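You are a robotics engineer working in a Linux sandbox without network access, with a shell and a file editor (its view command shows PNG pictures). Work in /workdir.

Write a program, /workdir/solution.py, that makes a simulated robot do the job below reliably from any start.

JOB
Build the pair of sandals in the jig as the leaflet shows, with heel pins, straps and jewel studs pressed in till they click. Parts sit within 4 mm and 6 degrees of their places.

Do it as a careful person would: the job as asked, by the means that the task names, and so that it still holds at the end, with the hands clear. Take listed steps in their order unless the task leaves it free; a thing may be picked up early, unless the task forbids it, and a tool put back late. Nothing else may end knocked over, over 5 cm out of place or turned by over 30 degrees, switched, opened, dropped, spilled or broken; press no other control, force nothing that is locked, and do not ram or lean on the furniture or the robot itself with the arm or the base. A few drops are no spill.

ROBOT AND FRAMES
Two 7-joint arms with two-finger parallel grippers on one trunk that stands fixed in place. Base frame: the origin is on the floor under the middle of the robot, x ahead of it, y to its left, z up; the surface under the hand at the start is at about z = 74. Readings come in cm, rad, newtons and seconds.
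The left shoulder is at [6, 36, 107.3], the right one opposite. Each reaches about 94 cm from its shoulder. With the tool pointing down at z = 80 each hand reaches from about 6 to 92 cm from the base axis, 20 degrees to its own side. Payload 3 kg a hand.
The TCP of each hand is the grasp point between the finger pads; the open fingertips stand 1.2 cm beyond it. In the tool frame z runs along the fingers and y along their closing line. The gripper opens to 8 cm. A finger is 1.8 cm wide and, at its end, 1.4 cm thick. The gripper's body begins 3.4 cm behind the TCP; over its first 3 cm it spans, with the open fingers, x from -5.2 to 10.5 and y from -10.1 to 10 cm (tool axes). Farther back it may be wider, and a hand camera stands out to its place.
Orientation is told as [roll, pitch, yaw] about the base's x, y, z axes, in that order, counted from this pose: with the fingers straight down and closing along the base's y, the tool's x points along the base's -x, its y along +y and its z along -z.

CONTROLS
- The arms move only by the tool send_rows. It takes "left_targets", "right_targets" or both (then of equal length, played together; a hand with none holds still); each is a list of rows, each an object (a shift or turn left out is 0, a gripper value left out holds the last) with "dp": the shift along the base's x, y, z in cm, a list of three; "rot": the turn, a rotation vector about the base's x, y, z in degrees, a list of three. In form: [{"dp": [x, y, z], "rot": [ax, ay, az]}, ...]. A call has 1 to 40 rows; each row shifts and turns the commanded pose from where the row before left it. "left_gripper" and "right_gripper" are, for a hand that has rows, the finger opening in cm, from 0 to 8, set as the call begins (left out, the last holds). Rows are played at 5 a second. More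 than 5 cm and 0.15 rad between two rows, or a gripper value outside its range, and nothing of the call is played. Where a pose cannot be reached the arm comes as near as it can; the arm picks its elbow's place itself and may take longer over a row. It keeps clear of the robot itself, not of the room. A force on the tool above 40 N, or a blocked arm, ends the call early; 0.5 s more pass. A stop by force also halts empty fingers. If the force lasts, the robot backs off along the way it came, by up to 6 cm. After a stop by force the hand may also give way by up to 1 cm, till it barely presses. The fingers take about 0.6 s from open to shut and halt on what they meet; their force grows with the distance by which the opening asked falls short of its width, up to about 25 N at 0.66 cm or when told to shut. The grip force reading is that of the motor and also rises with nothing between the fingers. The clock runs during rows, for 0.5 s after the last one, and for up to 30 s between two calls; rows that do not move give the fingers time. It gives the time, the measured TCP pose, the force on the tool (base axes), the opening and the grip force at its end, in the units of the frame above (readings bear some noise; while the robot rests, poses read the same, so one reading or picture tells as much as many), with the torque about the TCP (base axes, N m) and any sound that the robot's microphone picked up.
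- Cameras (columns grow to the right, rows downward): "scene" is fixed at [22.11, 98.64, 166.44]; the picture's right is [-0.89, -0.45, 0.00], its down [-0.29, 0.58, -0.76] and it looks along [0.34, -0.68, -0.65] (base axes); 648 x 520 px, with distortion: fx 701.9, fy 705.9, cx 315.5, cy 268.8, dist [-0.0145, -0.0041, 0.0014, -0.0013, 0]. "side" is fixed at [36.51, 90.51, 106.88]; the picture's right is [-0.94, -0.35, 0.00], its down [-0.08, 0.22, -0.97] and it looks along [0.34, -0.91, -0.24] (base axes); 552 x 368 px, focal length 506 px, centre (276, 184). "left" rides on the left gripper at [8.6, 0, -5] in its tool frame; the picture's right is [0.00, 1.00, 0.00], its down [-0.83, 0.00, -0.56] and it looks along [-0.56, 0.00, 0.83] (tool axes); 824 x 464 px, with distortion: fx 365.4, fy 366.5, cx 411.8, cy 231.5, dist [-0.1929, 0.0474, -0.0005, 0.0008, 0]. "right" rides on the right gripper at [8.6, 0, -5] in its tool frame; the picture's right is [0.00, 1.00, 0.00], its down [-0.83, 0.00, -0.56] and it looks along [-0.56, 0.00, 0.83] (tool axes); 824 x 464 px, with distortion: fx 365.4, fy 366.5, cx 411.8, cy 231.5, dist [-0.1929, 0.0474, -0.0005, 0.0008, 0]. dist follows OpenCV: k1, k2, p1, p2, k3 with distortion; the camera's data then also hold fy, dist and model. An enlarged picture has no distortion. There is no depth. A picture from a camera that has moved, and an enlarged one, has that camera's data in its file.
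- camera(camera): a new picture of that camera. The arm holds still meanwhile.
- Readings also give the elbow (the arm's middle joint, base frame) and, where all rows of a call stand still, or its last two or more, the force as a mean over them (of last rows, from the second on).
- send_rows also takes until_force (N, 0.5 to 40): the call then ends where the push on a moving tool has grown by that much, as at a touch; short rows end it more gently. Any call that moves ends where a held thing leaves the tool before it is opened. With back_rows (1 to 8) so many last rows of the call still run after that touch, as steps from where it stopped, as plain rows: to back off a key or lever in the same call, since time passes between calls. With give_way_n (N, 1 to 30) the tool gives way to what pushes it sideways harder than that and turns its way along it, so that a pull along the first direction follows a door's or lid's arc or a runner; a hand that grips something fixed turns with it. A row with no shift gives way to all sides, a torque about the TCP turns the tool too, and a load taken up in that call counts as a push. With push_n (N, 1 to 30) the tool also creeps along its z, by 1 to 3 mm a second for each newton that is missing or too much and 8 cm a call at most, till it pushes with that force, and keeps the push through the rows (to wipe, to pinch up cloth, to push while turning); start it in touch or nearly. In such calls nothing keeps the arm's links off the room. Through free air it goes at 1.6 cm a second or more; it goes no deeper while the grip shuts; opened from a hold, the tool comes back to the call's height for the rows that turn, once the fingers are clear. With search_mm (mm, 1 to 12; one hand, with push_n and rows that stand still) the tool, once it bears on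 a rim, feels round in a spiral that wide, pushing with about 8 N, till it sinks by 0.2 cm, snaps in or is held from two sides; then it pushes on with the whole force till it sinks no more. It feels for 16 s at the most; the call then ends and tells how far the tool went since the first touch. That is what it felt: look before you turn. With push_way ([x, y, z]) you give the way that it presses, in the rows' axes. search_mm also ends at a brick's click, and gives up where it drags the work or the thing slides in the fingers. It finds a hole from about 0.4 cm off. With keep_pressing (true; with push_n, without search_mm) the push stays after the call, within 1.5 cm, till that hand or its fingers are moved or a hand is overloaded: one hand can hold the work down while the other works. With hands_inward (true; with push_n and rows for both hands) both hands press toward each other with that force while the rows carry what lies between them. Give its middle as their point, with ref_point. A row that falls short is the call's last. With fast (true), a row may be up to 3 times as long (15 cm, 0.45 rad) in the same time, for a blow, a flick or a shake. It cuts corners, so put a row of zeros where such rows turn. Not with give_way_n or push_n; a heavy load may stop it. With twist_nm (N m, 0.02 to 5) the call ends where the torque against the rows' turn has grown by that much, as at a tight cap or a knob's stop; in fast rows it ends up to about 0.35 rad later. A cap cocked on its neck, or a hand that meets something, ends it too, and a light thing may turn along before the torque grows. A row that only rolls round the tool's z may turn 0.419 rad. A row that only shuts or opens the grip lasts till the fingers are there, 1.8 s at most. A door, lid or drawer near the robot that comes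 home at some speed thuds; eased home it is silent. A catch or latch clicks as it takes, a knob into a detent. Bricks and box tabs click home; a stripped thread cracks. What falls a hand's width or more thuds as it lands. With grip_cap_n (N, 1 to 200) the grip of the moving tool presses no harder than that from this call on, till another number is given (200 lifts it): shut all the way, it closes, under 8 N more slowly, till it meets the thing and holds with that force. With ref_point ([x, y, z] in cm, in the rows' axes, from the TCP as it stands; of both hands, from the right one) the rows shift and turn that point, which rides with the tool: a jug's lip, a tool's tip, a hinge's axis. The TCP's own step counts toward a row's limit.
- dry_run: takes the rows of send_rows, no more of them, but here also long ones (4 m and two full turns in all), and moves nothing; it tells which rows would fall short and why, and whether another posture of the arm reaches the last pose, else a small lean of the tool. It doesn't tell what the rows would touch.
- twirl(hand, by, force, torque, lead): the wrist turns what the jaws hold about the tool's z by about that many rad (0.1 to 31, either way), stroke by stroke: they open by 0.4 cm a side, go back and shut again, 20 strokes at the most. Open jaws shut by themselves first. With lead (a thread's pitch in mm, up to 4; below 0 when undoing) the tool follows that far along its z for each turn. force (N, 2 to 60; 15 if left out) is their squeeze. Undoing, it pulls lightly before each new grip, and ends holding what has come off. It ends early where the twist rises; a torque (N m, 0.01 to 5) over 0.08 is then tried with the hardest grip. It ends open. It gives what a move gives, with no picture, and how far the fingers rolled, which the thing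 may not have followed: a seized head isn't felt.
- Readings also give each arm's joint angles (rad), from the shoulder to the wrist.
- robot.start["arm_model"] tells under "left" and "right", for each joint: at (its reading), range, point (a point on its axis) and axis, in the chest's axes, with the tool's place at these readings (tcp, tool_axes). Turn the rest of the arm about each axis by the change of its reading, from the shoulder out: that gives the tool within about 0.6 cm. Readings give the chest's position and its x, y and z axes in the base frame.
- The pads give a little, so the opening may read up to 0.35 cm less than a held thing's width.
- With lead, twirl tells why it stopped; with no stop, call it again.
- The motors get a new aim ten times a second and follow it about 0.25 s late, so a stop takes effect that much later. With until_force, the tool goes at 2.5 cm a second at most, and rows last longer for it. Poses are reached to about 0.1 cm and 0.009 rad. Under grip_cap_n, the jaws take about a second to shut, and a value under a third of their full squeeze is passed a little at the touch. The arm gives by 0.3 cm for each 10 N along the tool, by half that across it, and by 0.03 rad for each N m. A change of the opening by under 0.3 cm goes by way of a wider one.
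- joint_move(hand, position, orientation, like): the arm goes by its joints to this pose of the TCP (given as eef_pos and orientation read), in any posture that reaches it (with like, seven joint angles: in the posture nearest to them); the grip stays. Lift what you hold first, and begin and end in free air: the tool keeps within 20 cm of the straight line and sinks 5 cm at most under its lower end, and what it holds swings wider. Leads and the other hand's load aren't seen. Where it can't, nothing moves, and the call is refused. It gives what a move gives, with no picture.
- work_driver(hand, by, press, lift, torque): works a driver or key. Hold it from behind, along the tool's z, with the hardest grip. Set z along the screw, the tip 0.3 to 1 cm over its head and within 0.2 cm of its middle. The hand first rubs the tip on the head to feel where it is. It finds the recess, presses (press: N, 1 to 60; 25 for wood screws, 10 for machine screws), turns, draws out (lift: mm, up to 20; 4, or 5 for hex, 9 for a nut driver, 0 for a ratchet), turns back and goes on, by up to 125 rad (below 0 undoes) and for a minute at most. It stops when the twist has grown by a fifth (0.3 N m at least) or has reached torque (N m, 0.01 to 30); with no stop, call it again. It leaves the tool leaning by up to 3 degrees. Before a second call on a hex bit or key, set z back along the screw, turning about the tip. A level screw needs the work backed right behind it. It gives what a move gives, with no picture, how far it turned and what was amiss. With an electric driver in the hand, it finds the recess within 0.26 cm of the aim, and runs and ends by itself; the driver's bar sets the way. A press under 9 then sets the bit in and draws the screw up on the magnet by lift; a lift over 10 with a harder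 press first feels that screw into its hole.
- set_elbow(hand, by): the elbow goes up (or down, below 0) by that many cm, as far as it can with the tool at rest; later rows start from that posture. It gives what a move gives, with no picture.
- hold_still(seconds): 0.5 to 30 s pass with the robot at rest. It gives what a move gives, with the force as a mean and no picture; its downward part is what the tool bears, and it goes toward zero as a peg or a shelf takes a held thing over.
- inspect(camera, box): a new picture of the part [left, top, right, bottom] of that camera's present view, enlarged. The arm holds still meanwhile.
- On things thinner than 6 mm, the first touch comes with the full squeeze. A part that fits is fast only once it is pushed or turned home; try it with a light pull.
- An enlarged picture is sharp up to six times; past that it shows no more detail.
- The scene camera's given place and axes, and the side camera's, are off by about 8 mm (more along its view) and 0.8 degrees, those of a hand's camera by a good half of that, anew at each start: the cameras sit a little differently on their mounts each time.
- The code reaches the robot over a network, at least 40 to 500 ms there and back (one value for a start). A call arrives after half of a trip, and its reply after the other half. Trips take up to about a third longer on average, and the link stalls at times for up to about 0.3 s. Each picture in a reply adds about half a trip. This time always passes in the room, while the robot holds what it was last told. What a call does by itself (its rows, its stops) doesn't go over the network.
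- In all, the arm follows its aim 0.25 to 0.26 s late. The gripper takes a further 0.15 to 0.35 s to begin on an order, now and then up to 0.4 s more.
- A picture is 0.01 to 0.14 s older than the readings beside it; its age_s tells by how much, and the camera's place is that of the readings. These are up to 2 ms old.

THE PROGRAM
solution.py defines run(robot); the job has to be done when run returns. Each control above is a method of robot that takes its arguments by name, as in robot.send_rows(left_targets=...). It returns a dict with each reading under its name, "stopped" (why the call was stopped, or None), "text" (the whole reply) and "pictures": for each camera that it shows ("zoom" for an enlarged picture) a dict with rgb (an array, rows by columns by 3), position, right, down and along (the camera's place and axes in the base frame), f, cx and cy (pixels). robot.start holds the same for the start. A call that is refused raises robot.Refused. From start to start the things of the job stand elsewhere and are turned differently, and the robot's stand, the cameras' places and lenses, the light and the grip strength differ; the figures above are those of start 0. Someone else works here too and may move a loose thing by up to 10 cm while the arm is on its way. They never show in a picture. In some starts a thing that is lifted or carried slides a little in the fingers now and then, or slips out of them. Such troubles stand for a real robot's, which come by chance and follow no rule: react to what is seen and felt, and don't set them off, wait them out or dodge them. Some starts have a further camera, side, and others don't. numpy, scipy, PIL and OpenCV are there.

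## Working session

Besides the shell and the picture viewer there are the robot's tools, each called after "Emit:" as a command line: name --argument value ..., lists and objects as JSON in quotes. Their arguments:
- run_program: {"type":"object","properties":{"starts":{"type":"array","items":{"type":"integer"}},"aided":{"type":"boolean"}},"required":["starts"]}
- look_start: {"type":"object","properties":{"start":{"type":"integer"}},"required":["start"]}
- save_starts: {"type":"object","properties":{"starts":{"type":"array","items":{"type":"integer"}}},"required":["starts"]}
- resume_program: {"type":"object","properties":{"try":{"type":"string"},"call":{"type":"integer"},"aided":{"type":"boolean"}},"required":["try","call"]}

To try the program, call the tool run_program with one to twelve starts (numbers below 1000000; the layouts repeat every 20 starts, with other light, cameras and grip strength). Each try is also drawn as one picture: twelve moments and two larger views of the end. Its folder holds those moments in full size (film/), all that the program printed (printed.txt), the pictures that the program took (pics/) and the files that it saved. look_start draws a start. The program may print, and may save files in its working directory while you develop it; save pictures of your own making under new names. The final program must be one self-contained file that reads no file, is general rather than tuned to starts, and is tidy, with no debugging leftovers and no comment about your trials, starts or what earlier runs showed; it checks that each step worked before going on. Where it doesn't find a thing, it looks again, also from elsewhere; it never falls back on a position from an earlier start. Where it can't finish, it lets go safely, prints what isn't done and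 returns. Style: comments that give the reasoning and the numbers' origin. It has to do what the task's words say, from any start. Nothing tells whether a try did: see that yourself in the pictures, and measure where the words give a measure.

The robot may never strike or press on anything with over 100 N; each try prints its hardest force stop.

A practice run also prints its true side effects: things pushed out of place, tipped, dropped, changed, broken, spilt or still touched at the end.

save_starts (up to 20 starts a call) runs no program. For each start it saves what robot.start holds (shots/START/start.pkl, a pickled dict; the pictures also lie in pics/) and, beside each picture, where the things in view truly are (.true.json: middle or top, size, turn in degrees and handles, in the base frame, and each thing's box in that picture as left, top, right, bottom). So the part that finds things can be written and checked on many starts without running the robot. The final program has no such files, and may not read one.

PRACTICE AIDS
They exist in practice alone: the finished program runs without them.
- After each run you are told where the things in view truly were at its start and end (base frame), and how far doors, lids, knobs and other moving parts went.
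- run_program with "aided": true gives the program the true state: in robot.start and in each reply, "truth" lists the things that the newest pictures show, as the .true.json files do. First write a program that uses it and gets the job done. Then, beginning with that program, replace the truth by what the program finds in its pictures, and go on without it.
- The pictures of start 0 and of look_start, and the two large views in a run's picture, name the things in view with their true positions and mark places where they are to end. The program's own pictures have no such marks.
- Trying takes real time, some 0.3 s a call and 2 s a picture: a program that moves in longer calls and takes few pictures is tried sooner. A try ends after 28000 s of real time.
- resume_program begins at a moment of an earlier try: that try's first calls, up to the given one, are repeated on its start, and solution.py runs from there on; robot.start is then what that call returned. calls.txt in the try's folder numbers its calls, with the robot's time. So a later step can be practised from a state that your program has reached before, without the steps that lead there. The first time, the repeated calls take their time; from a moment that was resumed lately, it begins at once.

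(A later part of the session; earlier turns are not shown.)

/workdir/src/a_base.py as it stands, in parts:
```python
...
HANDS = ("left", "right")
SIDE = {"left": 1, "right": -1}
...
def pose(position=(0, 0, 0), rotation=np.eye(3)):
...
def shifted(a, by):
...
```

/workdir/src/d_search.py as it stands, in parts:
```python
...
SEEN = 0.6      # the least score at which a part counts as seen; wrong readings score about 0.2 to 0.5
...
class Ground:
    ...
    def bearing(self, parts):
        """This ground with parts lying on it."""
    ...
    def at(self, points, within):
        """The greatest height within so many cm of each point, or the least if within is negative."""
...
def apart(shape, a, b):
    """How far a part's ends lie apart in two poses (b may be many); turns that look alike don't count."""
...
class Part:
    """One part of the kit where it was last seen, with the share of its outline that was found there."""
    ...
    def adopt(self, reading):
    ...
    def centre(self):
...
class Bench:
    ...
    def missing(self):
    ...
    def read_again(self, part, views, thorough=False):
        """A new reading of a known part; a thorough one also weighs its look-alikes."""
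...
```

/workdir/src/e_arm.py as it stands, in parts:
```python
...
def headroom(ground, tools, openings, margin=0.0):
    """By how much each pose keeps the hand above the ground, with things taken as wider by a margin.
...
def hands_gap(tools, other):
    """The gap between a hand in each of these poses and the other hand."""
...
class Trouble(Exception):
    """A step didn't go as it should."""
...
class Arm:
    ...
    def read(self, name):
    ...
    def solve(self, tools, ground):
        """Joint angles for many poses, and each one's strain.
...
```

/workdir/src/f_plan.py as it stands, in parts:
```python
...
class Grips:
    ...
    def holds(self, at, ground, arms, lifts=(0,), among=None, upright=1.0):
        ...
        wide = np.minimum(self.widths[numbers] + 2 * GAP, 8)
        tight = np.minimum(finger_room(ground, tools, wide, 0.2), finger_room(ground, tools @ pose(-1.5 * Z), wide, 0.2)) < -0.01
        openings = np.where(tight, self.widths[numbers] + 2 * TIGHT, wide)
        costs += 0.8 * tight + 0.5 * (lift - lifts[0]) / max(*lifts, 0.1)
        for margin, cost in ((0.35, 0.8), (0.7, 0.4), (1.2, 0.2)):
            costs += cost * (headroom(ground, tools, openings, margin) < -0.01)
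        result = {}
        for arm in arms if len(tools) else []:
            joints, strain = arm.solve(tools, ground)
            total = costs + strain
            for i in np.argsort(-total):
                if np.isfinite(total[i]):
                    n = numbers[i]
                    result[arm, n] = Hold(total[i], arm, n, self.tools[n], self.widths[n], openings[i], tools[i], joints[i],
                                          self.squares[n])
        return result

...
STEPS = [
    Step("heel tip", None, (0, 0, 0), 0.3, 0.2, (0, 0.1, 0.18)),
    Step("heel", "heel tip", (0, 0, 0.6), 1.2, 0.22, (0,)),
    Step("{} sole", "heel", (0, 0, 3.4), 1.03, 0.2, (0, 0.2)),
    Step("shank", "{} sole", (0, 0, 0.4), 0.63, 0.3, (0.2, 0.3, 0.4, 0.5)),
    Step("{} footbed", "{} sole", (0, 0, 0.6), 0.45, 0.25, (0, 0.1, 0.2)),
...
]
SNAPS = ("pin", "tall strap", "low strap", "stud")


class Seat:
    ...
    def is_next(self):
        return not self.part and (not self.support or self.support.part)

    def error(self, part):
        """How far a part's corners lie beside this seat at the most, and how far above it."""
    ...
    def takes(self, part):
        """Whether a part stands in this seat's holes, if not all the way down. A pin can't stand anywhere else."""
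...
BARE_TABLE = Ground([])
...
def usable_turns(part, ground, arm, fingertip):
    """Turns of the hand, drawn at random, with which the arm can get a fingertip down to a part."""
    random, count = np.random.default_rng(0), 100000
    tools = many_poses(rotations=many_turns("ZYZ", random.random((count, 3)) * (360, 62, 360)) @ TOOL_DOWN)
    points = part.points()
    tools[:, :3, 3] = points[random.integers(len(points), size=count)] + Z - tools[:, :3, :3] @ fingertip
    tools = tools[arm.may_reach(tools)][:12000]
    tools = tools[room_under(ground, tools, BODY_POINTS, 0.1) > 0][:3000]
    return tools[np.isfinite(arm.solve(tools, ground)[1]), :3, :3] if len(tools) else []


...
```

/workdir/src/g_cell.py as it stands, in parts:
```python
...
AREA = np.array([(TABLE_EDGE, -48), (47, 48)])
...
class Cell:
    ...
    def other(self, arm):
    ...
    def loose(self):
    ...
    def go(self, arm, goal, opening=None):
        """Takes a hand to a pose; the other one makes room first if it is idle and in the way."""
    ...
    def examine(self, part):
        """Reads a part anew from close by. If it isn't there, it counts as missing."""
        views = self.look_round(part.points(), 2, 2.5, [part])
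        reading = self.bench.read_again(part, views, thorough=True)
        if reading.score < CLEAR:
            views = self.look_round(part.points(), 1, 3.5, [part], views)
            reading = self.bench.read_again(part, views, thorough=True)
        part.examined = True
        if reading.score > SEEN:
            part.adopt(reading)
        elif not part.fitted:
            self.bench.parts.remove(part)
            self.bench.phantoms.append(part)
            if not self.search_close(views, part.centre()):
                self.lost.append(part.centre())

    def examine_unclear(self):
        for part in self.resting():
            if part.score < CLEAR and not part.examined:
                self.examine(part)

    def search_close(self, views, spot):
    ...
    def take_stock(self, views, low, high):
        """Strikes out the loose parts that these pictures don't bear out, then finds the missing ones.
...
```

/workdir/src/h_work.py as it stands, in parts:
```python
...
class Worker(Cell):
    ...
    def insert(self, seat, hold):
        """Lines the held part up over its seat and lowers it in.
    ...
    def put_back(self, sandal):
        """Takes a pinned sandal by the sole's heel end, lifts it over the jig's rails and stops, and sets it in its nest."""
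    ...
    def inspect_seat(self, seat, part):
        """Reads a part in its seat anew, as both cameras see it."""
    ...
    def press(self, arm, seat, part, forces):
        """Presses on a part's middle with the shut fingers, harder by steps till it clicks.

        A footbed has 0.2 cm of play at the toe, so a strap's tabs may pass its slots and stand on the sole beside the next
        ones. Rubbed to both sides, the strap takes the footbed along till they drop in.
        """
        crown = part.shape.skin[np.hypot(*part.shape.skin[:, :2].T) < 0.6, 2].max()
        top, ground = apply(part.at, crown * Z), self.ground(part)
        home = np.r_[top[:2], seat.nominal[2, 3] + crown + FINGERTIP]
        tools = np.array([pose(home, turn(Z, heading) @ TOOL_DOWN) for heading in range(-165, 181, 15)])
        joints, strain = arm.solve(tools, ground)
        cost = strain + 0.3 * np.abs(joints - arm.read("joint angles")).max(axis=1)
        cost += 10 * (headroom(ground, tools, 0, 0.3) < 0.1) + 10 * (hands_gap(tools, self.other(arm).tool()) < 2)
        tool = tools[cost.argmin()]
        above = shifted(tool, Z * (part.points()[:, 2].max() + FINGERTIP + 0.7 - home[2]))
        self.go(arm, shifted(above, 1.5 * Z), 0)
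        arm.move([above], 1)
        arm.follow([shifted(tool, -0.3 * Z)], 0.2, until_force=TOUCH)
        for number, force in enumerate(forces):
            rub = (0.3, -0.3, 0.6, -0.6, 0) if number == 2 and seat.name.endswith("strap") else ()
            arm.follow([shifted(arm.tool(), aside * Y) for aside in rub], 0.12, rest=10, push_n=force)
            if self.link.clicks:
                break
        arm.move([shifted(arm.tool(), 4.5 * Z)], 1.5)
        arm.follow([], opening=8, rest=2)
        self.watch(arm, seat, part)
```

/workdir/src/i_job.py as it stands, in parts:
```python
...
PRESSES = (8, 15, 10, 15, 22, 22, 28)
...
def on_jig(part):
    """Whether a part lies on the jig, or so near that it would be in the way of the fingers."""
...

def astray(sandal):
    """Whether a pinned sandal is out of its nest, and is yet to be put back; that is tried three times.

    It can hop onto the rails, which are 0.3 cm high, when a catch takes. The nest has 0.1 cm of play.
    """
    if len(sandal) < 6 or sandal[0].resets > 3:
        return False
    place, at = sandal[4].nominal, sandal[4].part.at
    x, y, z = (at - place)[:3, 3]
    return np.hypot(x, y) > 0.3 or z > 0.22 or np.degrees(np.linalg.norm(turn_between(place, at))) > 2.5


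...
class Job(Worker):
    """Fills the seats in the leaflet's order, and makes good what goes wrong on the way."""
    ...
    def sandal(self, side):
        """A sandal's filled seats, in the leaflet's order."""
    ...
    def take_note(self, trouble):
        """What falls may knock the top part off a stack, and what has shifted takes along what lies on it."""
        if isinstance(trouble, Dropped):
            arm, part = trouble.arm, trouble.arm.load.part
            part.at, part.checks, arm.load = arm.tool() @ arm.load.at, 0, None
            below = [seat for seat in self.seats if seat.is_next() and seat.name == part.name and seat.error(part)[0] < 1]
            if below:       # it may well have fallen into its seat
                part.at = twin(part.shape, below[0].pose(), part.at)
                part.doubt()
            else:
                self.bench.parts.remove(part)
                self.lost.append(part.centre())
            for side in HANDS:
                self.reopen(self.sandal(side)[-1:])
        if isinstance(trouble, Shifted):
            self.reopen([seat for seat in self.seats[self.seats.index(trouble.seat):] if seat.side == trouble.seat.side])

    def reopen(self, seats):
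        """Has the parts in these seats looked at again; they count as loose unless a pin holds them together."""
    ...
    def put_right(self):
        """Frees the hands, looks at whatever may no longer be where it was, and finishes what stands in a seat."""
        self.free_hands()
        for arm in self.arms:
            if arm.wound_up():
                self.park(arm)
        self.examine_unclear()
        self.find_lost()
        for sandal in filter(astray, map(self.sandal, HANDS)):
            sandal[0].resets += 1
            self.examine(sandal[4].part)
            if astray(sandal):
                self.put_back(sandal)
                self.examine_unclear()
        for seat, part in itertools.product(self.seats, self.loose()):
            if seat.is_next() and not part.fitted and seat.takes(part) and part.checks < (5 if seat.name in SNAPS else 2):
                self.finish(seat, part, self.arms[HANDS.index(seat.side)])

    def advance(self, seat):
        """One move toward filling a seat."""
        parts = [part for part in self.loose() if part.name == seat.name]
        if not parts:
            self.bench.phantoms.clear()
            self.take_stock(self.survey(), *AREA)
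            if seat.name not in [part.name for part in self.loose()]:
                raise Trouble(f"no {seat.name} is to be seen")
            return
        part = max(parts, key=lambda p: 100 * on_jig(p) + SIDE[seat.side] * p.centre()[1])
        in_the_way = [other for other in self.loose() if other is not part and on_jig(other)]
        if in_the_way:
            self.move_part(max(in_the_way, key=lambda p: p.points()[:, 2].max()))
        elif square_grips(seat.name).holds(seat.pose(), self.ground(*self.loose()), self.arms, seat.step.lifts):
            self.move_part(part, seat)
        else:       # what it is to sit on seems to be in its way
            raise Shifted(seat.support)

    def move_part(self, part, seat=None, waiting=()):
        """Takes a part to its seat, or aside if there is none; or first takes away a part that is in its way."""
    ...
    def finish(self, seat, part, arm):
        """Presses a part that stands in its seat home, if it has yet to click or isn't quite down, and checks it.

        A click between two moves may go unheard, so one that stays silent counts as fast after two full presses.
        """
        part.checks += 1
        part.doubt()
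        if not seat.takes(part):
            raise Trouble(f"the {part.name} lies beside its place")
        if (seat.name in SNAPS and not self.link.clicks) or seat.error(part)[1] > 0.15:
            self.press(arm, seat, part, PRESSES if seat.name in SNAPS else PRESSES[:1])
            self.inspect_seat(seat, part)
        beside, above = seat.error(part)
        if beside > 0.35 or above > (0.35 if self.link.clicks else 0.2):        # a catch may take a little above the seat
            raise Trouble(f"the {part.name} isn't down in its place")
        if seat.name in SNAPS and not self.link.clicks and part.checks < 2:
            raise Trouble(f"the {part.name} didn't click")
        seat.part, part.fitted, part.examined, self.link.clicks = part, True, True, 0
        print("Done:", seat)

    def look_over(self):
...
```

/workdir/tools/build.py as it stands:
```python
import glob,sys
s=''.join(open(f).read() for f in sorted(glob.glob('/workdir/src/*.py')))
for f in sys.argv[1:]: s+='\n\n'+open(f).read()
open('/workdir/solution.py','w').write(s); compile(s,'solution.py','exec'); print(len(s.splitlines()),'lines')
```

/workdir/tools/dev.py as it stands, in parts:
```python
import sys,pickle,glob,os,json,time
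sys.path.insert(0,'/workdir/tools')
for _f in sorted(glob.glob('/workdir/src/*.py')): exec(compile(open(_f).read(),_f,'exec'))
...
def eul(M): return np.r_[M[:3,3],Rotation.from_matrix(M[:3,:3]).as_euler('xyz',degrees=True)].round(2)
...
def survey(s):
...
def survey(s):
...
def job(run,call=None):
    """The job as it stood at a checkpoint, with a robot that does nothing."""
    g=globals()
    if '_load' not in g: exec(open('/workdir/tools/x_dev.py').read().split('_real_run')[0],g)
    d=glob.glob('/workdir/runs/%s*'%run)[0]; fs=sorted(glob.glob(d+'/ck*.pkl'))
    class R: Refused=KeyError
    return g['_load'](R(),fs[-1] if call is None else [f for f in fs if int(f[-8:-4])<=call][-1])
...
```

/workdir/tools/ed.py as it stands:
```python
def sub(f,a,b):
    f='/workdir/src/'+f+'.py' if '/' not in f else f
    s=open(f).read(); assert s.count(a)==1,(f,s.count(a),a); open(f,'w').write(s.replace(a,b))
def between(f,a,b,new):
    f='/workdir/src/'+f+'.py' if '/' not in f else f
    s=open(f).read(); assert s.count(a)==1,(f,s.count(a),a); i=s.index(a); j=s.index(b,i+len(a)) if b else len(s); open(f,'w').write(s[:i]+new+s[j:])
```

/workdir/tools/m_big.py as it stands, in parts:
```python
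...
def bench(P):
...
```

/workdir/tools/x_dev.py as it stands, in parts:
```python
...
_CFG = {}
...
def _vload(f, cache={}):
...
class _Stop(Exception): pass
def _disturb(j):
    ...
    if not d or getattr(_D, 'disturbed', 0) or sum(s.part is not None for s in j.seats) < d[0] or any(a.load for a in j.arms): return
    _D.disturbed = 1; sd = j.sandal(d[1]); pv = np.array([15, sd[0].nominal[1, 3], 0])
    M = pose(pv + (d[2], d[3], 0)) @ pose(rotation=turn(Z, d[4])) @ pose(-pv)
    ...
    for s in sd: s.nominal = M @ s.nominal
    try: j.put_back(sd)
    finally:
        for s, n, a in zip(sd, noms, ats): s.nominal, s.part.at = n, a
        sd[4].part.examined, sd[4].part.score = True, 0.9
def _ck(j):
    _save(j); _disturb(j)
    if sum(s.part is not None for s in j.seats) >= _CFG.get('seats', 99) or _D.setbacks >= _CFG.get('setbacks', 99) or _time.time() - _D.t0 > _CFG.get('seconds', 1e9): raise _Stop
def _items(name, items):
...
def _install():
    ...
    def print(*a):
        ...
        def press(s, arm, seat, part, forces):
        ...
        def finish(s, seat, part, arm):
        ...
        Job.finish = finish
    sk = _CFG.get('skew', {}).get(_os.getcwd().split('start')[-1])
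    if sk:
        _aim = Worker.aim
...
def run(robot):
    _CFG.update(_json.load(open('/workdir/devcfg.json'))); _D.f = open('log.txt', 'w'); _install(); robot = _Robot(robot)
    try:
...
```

```bash
cd /workdir; cp -r src src_bak11; cat > /tmp/e.py <<'E'
import sys; sys.path.insert(0,'/workdir/tools')
from ed import sub
sub('h_work','''        """Presses on a part's middle with the shut fingers, harder by steps till it clicks.

        A footbed has 0.2 cm of play at the toe, so a strap's tabs may pass its slots and stand on the sole beside the next
        ones. Rubbed to both sides, the strap takes the footbed along till they drop in.
        """
''','''        """Presses on a part's middle with the fingertips, harder by steps till it clicks.

        The heel stack's pegs are a finger's width apart, so shut fingers could wedge between them and lift the stack;
        there the fingers open till they straddle both pegs with 0.3 cm to spare.
        A footbed has 0.2 cm of play at the toe, so a strap's tabs may pass its slots and stand on the sole beside the next
        ones. Rubbed to both sides, the strap takes the footbed along till they drop in.
        """
''')
sub('h_work','''        joints, strain = arm.solve(tools, ground)
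        cost = strain + 0.3 * np.abs(joints - arm.read("joint angles")).max(axis=1)
        cost += 10 * (headroom(ground, tools, 0, 0.3) < 0.1) + 10 * (hands_gap(tools, self.other(arm).tool()) < 2)
        tool = tools[cost.argmin()]
''','''        openings = 2 * (1.2 * np.abs(tools[:, 0, 1]) + 0.3 + 0.3) * (seat.name not in SNAPS)
        joints, strain = arm.solve(tools, ground)
        cost = strain + 0.3 * np.abs(joints - arm.read("joint angles")).max(axis=1) + openings
        cost += 10 * (headroom(ground, shifted(pose(), 0.3 * Z) @ tools, openings, 0.3) < 0.1)
        cost += 10 * (hands_gap(tools, self.other(arm).tool()) < 2)
        tool = tools[cost.argmin()]
''')
sub('h_work','''        self.go(arm, shifted(above, 1.5 * Z), 0)
''','''        self.go(arm, shifted(above, 1.5 * Z), openings[cost.argmin()])
''')
sub('f_plan','''        return not self.part and (not self.support or self.support.part)
''','''        return not self.part and all(seat.part for seat in self.earlier if seat.side == self.side)
''')
sub('f_plan','''SNAPS = ("pin", "tall strap", "low strap", "stud")
''','''SNAPS = ("pin", "tall strap", "low strap", "stud")
GROOVE = pose(STEPS[3].offset)      # where a shank lies in a sole
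''')
sub('i_job','''def astray(sandal):''','''def lies_on(upper, lower):
    """Whether one part is over a fiftieth of another, or more."""
    points = lower.points()
    return (BARE_TABLE.bearing([upper]).at(points, 0) > points[:, 2] + 0.4).mean() > 0.02


def astray(sandal):''')
sub('i_job','''        """What falls may knock the top part off a stack, and what has shifted takes along what lies on it."""
''','''        """What falls may knock the top part off a stack, and what has shifted takes along what lies on it.

        Where a shank isn't as it should be, it may well be the sole under it that has moved.
        """
''')
sub('i_job','''                self.lost.append(part.centre())
            for side in HANDS:
                self.reopen(self.sandal(side)[-1:])
        if isinstance(trouble, Shifted):
''','''                self.lost.append(part.centre())
        for top in [seat for side in HANDS for seat in self.sandal(side)[-1:]]:
            above = [part.name for part in self.loose() if lies_on(part, top.part)]
            if above == ["shank"] or (isinstance(trouble, Dropped) and not above):
                self.reopen([top])
        if isinstance(trouble, Shifted):
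''')
sub('i_job','''        for seat, part in itertools.product(self.seats, self.loose()):
            if seat.is_next() and not part.fitted and seat.takes(part) and part.checks < (5 if seat.name in SNAPS else 2):
                self.finish(seat, part, self.arms[HANDS.index(seat.side)])
''','''        for seat, part in itertools.product(self.seats, self.loose()):
            checks = 5 if seat.name in SNAPS + ("shank",) else 2        # the others can be taken out and put in anew
            if seat.is_next() and not part.fitted and seat.takes(part) and part.checks < checks:
                self.finish(seat, part, self.arms[HANDS.index(seat.side)])
        for sole, shank in itertools.permutations(self.loose(), 2):
            if sole.name.endswith("sole") and shank.name == "shank" and apart(shank.shape, shank.at, sole.at @ GROOVE) < 0.5:
                self.bench.parts.remove(shank)      # no finger gets at it in the groove, so it goes along with the sole
''')
sub('i_job','''        if not parts:
            self.bench.phantoms.clear()
            self.take_stock(self.survey(), *AREA)
            if seat.name not in [part.name for part in self.loose()]:
                raise Trouble(f"no {seat.name} is to be seen")
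            return
        part = max(parts, key=lambda p: 100 * on_jig(p) + SIDE[seat.side] * p.centre()[1])
        in_the_way = [other for other in self.loose() if other is not part and on_jig(other)]
        if in_the_way:
            self.move_part(max(in_the_way, key=lambda p: p.points()[:, 2].max()))
''','''        part = max(parts, key=lambda p: 100 * on_jig(p) + SIDE[seat.side] * p.centre()[1], default=None)
        in_the_way = [other for other in self.loose() if other is not part and on_jig(other)]
        if in_the_way:
            self.move_part(max(in_the_way, key=lambda p: p.points()[:, 2].max()))
        elif not part:
            self.bench.phantoms.clear()
            self.take_stock(self.survey(), *AREA)
            if seat.name not in [other.name for other in self.loose()]:
                raise Trouble(f"no {seat.name} is to be seen")
''')
sub('i_job','''            points = part.points()
            if (BARE_TABLE.bearing([other]).at(points, 0) > points[:, 2] + 0.5).mean() > 0.02:
''','''            if lies_on(other, part):
''')
sub('i_job','''        A click between two moves may go unheard, so one that stays silent counts as fast after two full presses.
        """
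        part.checks += 1
''','''        A click between two moves may go unheard, so one that stays silent counts as fast after two full presses.
        Heights read up to 0.15 cm too great, and that of the polished shank up to 0.25.
        """
        down = 0.25 if seat.name == "shank" else 0.15
        part.checks += 1
''')
sub('i_job','''or seat.error(part)[1] > 0.15:''','''or seat.error(part)[1] > down:''')
sub('i_job','''above > (0.35 if self.link.clicks else 0.2):        # a catch''','''above > down + (0.2 if self.link.clicks else 0.05):        # a catch''')
sub('i_job','''        print("Done:", seat)
''','''        if seat.name.endswith("sole") and "shank" in self.bench.missing():      # it may have come along in the groove
            self.bench.parts.append(Part("shank", part.at @ GROOVE))
        print("Done:", seat)
''')
E
python /tmp/e.py; python - <<'E'
s=open('/workdir/tools/x_dev.py').read()
s=s.replace("""_D.disturbed = 1; sd = j.sandal(d[1]); pv""","""_D.disturbed = 1; sd = j.sandal(d[1]); short = len(sd) == 4; pv""")
s=s.replace("""    try: j.put_back(sd)
""","""    try: j.put_back(sd + [sd[2]] * short)
""")
s=s.replace("""        sd[4].part.examined, sd[4].part.score = True, 0.9
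""","""        sd[2 if short else 4].part.examined, sd[2 if short else 4].part.score = True, 0.9
""")
s=s.replace("""    sk = _CFG.get('skew'""","""    if _os.getcwd().split('start')[-1] in _CFG.get('pressall', []):
        _finish2 = Job.finish
        def finish2(s, seat, part, arm):
            if seat.name not in SNAPS and not part.checks and seat.takes(part): s.press(arm, seat, part, PRESSES[:1]); s.inspect_seat(seat, part)
            return _finish2(s, seat, part, arm)
        Job.finish = finish2
    sk = _CFG.get('skew'""",1)
open('/workdir/tools/x_dev.py','w').write(s)
import json
json.dump({"setbacks":8,"verbose":1,"fits":1,"seconds":1500,"seats":10,"pressall":["261","270"],
 "disturb":{"261":[8,"left",0,0.9,4],"270":[8,"right",-0.7,0,0],"277":[7,"left",0,-0.8,-3]}},open('/workdir/devcfg.json','w'))
E
python tools/build.py tools/x_dev.py; awk 'length>130' src/*.py
cd tools; export OMP_NUM_THREADS=1 PYTHONPATH=$PYTHONPATH:/workdir/tools; cat > /tmp/t.py <<'E'
from dev import *
import dev
j=job('035_start244',331)
print([str(s) for s in j.seats if s.part])
sh=[p for p in j.loose() if on_jig(p)]; print([(p.name,eul(p.at)) for p in sh])
j.take_note(Trouble('x')); print([str(s) for s in j.seats if s.part])
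V=[dev._vload('/workdir/runs/035_start244/v%03d.pkl'%i) for i in (90,91,92)]
for p in [p for p in j.loose() if on_jig(p)]:
    r=j.bench.read_again(p,V,thorough=True); print(p.name,r.name,eul(r.at),r.score)
    if r.score>SEEN: p.adopt(r)
L=[p for p in j.loose() if on_jig(p)]
for a,b in itertools.permutations(L,2):
    if b.name=='shank': print(apart(b.shape,b.at,a.at@GROOVE))
E
python /tmp/t.py
```

```text
3150 lines
['heel tip of the left sandal', 'heel tip of the right sandal', 'heel of the left sandal', 'heel of the right sandal', 'left sole of the left sandal', 'right sole of the right sandal']
[('shank', array([ 0.02,  4.91,  5.34, -3.88, -0.33,  1.16]))]
['heel tip of the left sandal', 'heel tip of the right sandal', 'heel of the left sandal', 'heel of the right sandal', 'right sole of the right sandal']
shank shank [-0.35  4.66  6.6   0.04  4.08  1.68] 0.9097804839900182
left sole left sole [-0.37  4.64  6.17 -0.2   3.95  1.53] 0.8663573835553303
0.04441787533384486
```

```bash
cd /workdir; cat devcfg.json; ls -la solution.py safe_solution.py; ls runs | tail -8; tail -60 tools/x_dev.py
```

```text
{"setbacks": 8, "verbose": 1, "fits": 1, "seconds": 1500, "seats": 10, "pressall": ["261", "270"], "disturb": {"261": [8, "left", 0, 0.9, 4], "270": [8, "right", -0.7, 0, 0], "277": [7, "left", 0, -0.8, -3]}}-rw-r--r-- 1 agent agent 146185 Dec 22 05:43 safe_solution.py
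-rw-r--r-- 1 agent agent 177035 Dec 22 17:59 solution.py
034_start239
035_start241
035_start244
035_start245
035_start248
035_start250
035_start254
035_start257
    sk = _CFG.get('skew', {}).get(_os.getcwd().split('start')[-1])
    if sk:
        _aim = Worker.aim
        def aim(s, seat, hold, height):
            t = _aim(s, seat, hold, height)
            if seat.name.endswith('footbed'):
                c = seat.pose()[:3, 3]; t = pose(c) @ pose(rotation=turn(Z, sk[seat.side == 'right'])) @ pose(-c) @ t
            return t
        Worker.aim = aim
    _wrap(Arm, 'look', None, lambda s, r, c, *a, **k: (setattr(_D, 'last', (getattr(_D, 'last', []) + [r])[-4:]), s.mount[0, 3] and _vid(r)))
    _wrap(Cell, 'calibrate', None, lambda s, r, c, v: _log('calibrated', [_vid(x)[-8:-4] for x in v][::21], [(_six(a.base), _six(a.mount), (a.camera - CAMERA)[:3, 3]) for a in s.arms], 'leaf', s.bench.clutter[-1][0, :, 1].mean().round(1)))
    _wrap(Bench, 'search', lambda s, *a, **k: len(s.parts), lambda s, r, c, v, lo, hi, **k: _log('search', lo, hi, [_vid(x)[-8:-4] for x in v][-4:], ''.join('\n          + %s %s %.2f' % (p.name, _eul(p.at), p.score) for p in s.parts[c:]), 'missing', s.missing(), [(p.name, p.centre().round(), round(p.score, 2)) for p in r[:4]]))
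    def ex(s, r, c, p):
        _log('examined', c, '->', p.name, _eul(p.at), '%.2f' % p.score, p in s.bench.parts, [_vid(v)[-8:-4] for v in _D.last[-3:]]); _items('examine', ([_vid(v) for v in p.views], [(p.name, p.at)]))
    _wrap(Cell, 'examine', lambda s, p: '%s %s %.2f' % (p.name, _eul(p.at), p.score), ex)
    _wrap(Job, 'carry_out', lambda s, p, pl, seat: _log('PLAN', p.name, _eul(p.at), '->', seat, '%.1f' % pl.cost, _hd(pl.pick), '|', _hd(pl.put), '' if pl.meeting is None else 'HANDOVER %s' % _eul(pl.meeting)))
    def cf(s, r, c, p, arm):
        _log('   confirm', (_six(p.at @ inverse(c))[3:]), (p.at - c)[:3, 3]); _items('confirm', ([_vid(_D.last[-1])], [(p.name, p.at)]))
    _wrap(Worker, 'confirm', lambda s, p, arm: p.at.copy(), cf)
    _wrap(Worker, 'close_on', None, lambda s, r, c, p, h, t: _log('   closed', h.arm.read('opening'), 'of %.2f' % h.width, 'grip', h.arm.read('gripper_force'), 'off', _six(inverse(t) @ h.arm.tool())))
    def ml(s, r, c, arm, views, *a):
        _log('   load %.2f' % r, (arm.load.at - c)[:3, 3], _six(arm.load.at @ inverse(c))[3:], [_vid(v)[-8:-4] for v in views]); _items('load', ([_vid(v) for v in views], [(arm.load.part.name, arm.tool() @ arm.load.at)]))
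    _wrap(Worker, 'measure_load', lambda s, arm, v, *a: arm.load.at.copy(), ml)
    def mb(s, r, c, seat, arm):
        sp = seat.support and seat.support.part
        _log('   support', _eul(sp.at) if sp else _six(seat.jig), 'part', _eul(arm.load.part.at)); _items('both', ([_vid(v) for v in r], [(arm.load.part.name, arm.load.part.at)] + ([(sp.name, sp.at)] if sp else [('jig', seat.jig)])))
    _wrap(Worker, 'measure_both', None, mb)
    _wrap(Worker, 'let_go', lambda s, arm, o: _log('   let go at', _eul(arm.tool() @ arm.load.at)))
    def ins(s, r, c, seat, p):
        _log('   seat', np.round(seat.error(p), 2), _eul(p.at), 'wanted', _eul(seat.pose())); _items('seat', ([_vid(v) for v in p.views], [(p.name, p.at)]))
    _wrap(Worker, 'inspect_seat', None, ins)
    _wrap(Worker, 'shove', lambda s, p, sh: _log('SHOVE', p.name, _eul(p.at), sh.arm.hand, 'c%.1f' % sh.cost, sh.travel.round(1), sh.opening, 'lean %d' % angle(sh.start[:3, 2], -Z), _eul(sh.start)))
    _wrap(Worker, 'rake', lambda s, p, k: _log('RAKE', p.name, _eul(p.at), k.rake.name, 'c%.1f' % k.cost, k.travel.round(1), _hd(k.plan.pick), '|', _hd(k.plan.put)))
    _wrap(Worker, 'put_back', lambda s, sd: _log('PUT BACK', sd[4], _eul(sd[4].part.at)))
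    _wrap(Arm, 'unwind', lambda s, g: _log('UNWIND', s.hand, s.read('joint angles'), bool(s.load)), lambda s, r, c, g: _log('   unwound', s.read('joint angles'), _six(inverse(g) @ s.tool()), s.link.readings['stopped']))
    _wrap(Cell, 'turn_aside', lambda s, a, g: _log('TURN ASIDE', a.hand, _eul(a.tool()), _eul(g)))
    _wrap(Job, 'take_note', lambda s, t: isinstance(t, ValueError) and _log(_tb.format_exc()))
    _wrap(Worker, 'press', None, lambda s, r, c, *a: _log('   pressed', s.link.clicks))
    if _CFG.get('verbose'):
        _wrap(Arm, 'follow', None, lambda s, r, c, path, *a, **k: path and _log('         arrival', _six(inverse(path[-1]) @ s.tool())))
    global fit
    _fit = fit
    if _CFG.get('fits'):
        def fit(shape, *a, **k):
            r = _fit(shape, *a, **k)
            who = __import__('sys')._getframe(1).f_code.co_name
            if who not in ('judge', 'find_leaflet'): _log('         fit' if who != 'look_over' else '   final', who, '%.2f %.2f' % r[1:], _eul(r[0]) if who == 'look_over' else '')
            return r
_real_run = run
def run(robot):
    _CFG.update(_json.load(open('/workdir/devcfg.json'))); _D.f = open('log.txt', 'w'); _install(); robot = _Robot(robot)
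    try:
        if _CFG.get('resume'):
            j = _load(robot, _CFG['resume'])
            if _CFG.get('code'): exec(open(_CFG['code']).read(), dict(globals(), j=j, robot=robot)); return
            j.work(); j.leave()
        else: _real_run(robot)
    except _Stop: _log('stopped by config')
    except Exception: _log(_tb.format_exc()); print('CRASH', _tb.format_exc()[-600:])
    _log('end, cpu %.0f' % _time.process_time(), 'rss', __import__('resource').getrusage(0).ru_maxrss // 1000)
```

```bash
cd /workdir; python tools/build.py tools/x_dev.py; python -c "import ast;ast.parse(open('solution.py').read())"
```

```text
3150 lines
```

Emit:
run_program --starts '[261,270,277]' --aided true

```text
start 261: the program ran to its end; ended at 813 s after 469 calls; force stops 0; side effects: none; picture: runs/036_start261/film.png
truly, at the start (base frame, cm): heel tip middle [79.5, 1.7, 75.3], turned 4.0 degrees; pegged heel middle [80.3, 9.4, 76.6], turned -1.0 degrees; left slotted sole middle [53.6, -1.2, 77.4], turned -102.0 degrees; bent shank middle [76.0, 35.3, 74.1], turned -4.0 degrees; left footbed middle [60.0, 25.6, 76.3], turned -102.0 degrees; heel tip middle [79.1, -7.7, 75.3], turned -120.0 degrees; pegged heel middle [79.4, -15.0, 76.6], turned 0.0 degrees; right slotted sole middle [61.1, -19.5, 77.3], turned 0.0 degrees; bent shank middle [49.4, -44.6, 74.1], turned -7.0 degrees; right footbed middle [61.1, -30.6, 77.2], turned 0.0 degrees; padded heel pin middle [70.4, 12.3, 75.6], turned -72.0 degrees; tall silver strap middle [89.7, 29.7, 76.8], turned -7.0 degrees; low glitter strap middle [75.7, 19.5, 76.3], turned 25.0 degrees; jewel stud middle [74.5, 11.7, 75.2], turned -112.0 degrees; padded heel pin middle [65.7, -6.8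, 75.7], turned 134.0 degrees; tall silver strap middle [77.0, -29.8, 77.4], turned 0.0 degrees
truly, at the end (base frame, cm): heel tip middle [52.3, 2.0, 75.7], turned 0.0 degrees; pegged heel middle [52.2, 2.1, 77.6], turned 0.0 degrees; left slotted sole middle [61.0, 2.3, 77.8], turned 2.0 degrees; bent shank middle [55.7, 2.1, 78.4], turned 2.0 degrees; left footbed middle [60.0, 25.6, 76.3], turned -102.0 degrees; heel tip middle [52.4, -7.9, 75.7], turned 0.0 degrees; pegged heel middle [52.3, -7.9, 77.6], turned 0.0 degrees; right slotted sole middle [61.1, -7.9, 77.1], turned 0.0 degrees; bent shank middle [55.8, -7.9, 77.6], turned 0.0 degrees; right footbed middle [61.1, -30.6, 77.2], turned 0.0 degrees; padded heel pin middle [70.4, 12.3, 75.6], turned -72.0 degrees; tall silver strap middle [89.7, 29.7, 76.8], turned -7.0 degrees; low glitter strap middle [75.7, 19.5, 76.3], turned 25.0 degrees; jewel stud middle [74.5, 11.7, 75.2], turned -112.0 degrees; padded heel pin middle [39.8, -48.1, 74.9], turned 27.0 degrees; tall silver strap middle [77.0, -29.8, 77.4], turned 0.0 degrees

start 270: the program ran to its end; ended at 802 s after 430 calls; force stops 0; side effects: none; picture: runs/036_start270/film.png
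truly, at the start (base frame, cm): heel tip middle [80.2, 3.8, 75.3], turned 19.0 degrees; pegged heel middle [79.4, 10.6, 76.6], turned 5.0 degrees; left slotted sole middle [61.1, 13.5, 77.3], turned 0.0 degrees; bent shank middle [58.3, 37.4, 74.1], turned -13.0 degrees; left footbed middle [61.1, 24.6, 77.2], turned 0.0 degrees; heel tip middle [76.4, -7.7, 75.3], turned -94.0 degrees; pegged heel middle [78.8, -14.9, 76.6], turned -47.0 degrees; right slotted sole middle [61.1, -19.5, 77.3], turned 0.0 degrees; bent shank middle [62.0, -39.8, 75.2], turned -43.0 degrees; right footbed middle [61.1, -30.6, 77.2], turned 0.0 degrees; padded heel pin middle [86.6, 31.4, 76.6], turned 75.0 degrees; tall silver strap middle [79.8, 31.3, 77.0], turned -173.0 degrees; low glitter strap middle [72.8, 35.3, 75.9], turned -115.0 degrees; jewel stud middle [91.9, 26.8, 74.8], turned -122.0 degrees; padded heel pin middle [59.9, -2.2, 75.7], turned -104.0 degrees; tall silver strap middle [77.0, -29.8, 77.4], turned 0.0 degrees
truly, at the end (base frame, cm): heel tip middle [52.3, 2.0, 75.7], turned 0.0 degrees; pegged heel middle [52.2, 2.0, 77.6], turned 0.0 degrees; left slotted sole middle [61.0, 2.0, 77.1], turned 0.0 degrees; bent shank middle [55.7, 2.0, 77.6], turned 0.0 degrees; left footbed middle [61.1, 24.6, 77.2], turned 0.0 degrees; heel tip middle [52.3, -7.9, 75.7], turned -1.0 degrees; pegged heel middle [52.3, -7.9, 77.6], turned -1.0 degrees; right slotted sole middle [60.1, -8.0, 77.7], turned -1.0 degrees; bent shank middle [54.9, -7.9, 78.5], turned -1.0 degrees; right footbed middle [61.1, -30.6, 77.2], turned 0.0 degrees; padded heel pin middle [86.6, 31.4, 76.6], turned 75.0 degrees; tall silver strap middle [79.8, 31.3, 77.0], turned -173.0 degrees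; low glitter strap middle [72.8, 35.3, 75.9], turned -115.0 degrees; jewel stud middle [91.9, 26.8, 74.8], turned -122.0 degrees; padded heel pin middle [43.7, 13.9, 74.9], turned -89.0 degrees; tall silver strap middle [77.0, -29.8, 77.4], turned 0.0 degrees

start 277: the program ran to its end; ended at 737 s after 429 calls; force stops 0; side effects: none; picture: runs/036_start277/film.png
truly, at the start (base frame, cm): heel tip middle [79.5, 11.8, 75.3], turned -6.0 degrees; pegged heel middle [79.9, 18.6, 76.6], turned -1.0 degrees; left slotted sole middle [61.1, 23.5, 77.3], turned 0.0 degrees; bent shank middle [82.4, 45.0, 74.3], turned 80.0 degrees; left footbed middle [61.1, 34.6, 77.2], turned 0.0 degrees; heel tip middle [91.8, -18.5, 74.9], turned 160.0 degrees; pegged heel middle [78.9, -5.7, 76.6], turned -131.0 degrees; right slotted sole middle [61.1, -9.5, 77.3], turned 0.0 degrees; bent shank middle [57.3, -30.9, 74.3], turned -79.0 degrees; right footbed middle [61.1, -20.6, 77.2], turned 0.0 degrees; padded heel pin middle [59.5, 7.7, 75.7], turned -3.0 degrees; tall silver strap middle [72.1, 3.5, 77.6], turned 28.0 degrees; low glitter strap middle [94.8, 34.5, 75.9], turned -60.0 degrees; jewel stud middle [75.2, 44.3, 74.8], turned 81.0 degrees; padded heel pin middle [71.1, 11.8, 75.7], turned -89.0 degrees; tall silver strap middle [83.6, -33.2, 76.8], turned 122.0 degrees
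truly, at the end (base frame, cm): heel tip middle [52.3, 12.0, 75.7], turned -1.0 degrees; pegged heel middle [52.3, 12.1, 77.6], turned -2.0 degrees; left slotted sole middle [61.1, 11.6, 77.5], turned -1.0 degrees; bent shank middle [55.8, 11.9, 77.9], turned -1.0 degrees; left footbed middle [61.2, 12.1, 78.0], turned 1.0 degrees; heel tip middle [52.3, 2.0, 75.7], turned -1.0 degrees; pegged heel middle [52.3, 2.1, 77.6], turned -1.0 degrees; right slotted sole middle [61.1, 2.1, 77.1], turned 0.0 degrees; bent shank middle [55.8, 2.1, 77.6], turned 0.0 degrees; right footbed middle [61.1, -20.6, 77.2], turned 0.0 degrees; padded heel pin middle [43.5, -10.1, 74.9], turned -128.0 degrees; tall silver strap middle [43.7, 52.0, 76.8], turned 90.0 degrees; low glitter strap middle [94.8, 34.5, 75.9], turned -60.0 degrees; jewel stud middle [75.2, 44.3, 74.8], turned 81.0 degrees; padded heel pin middle [43.6, 23.9, 74.9], turned -47.0 degrees; tall silver strap middle [83.6, -33.2, 76.8], turned 122.0 degrees
429 Setback: the left footbed lies beside its place
```

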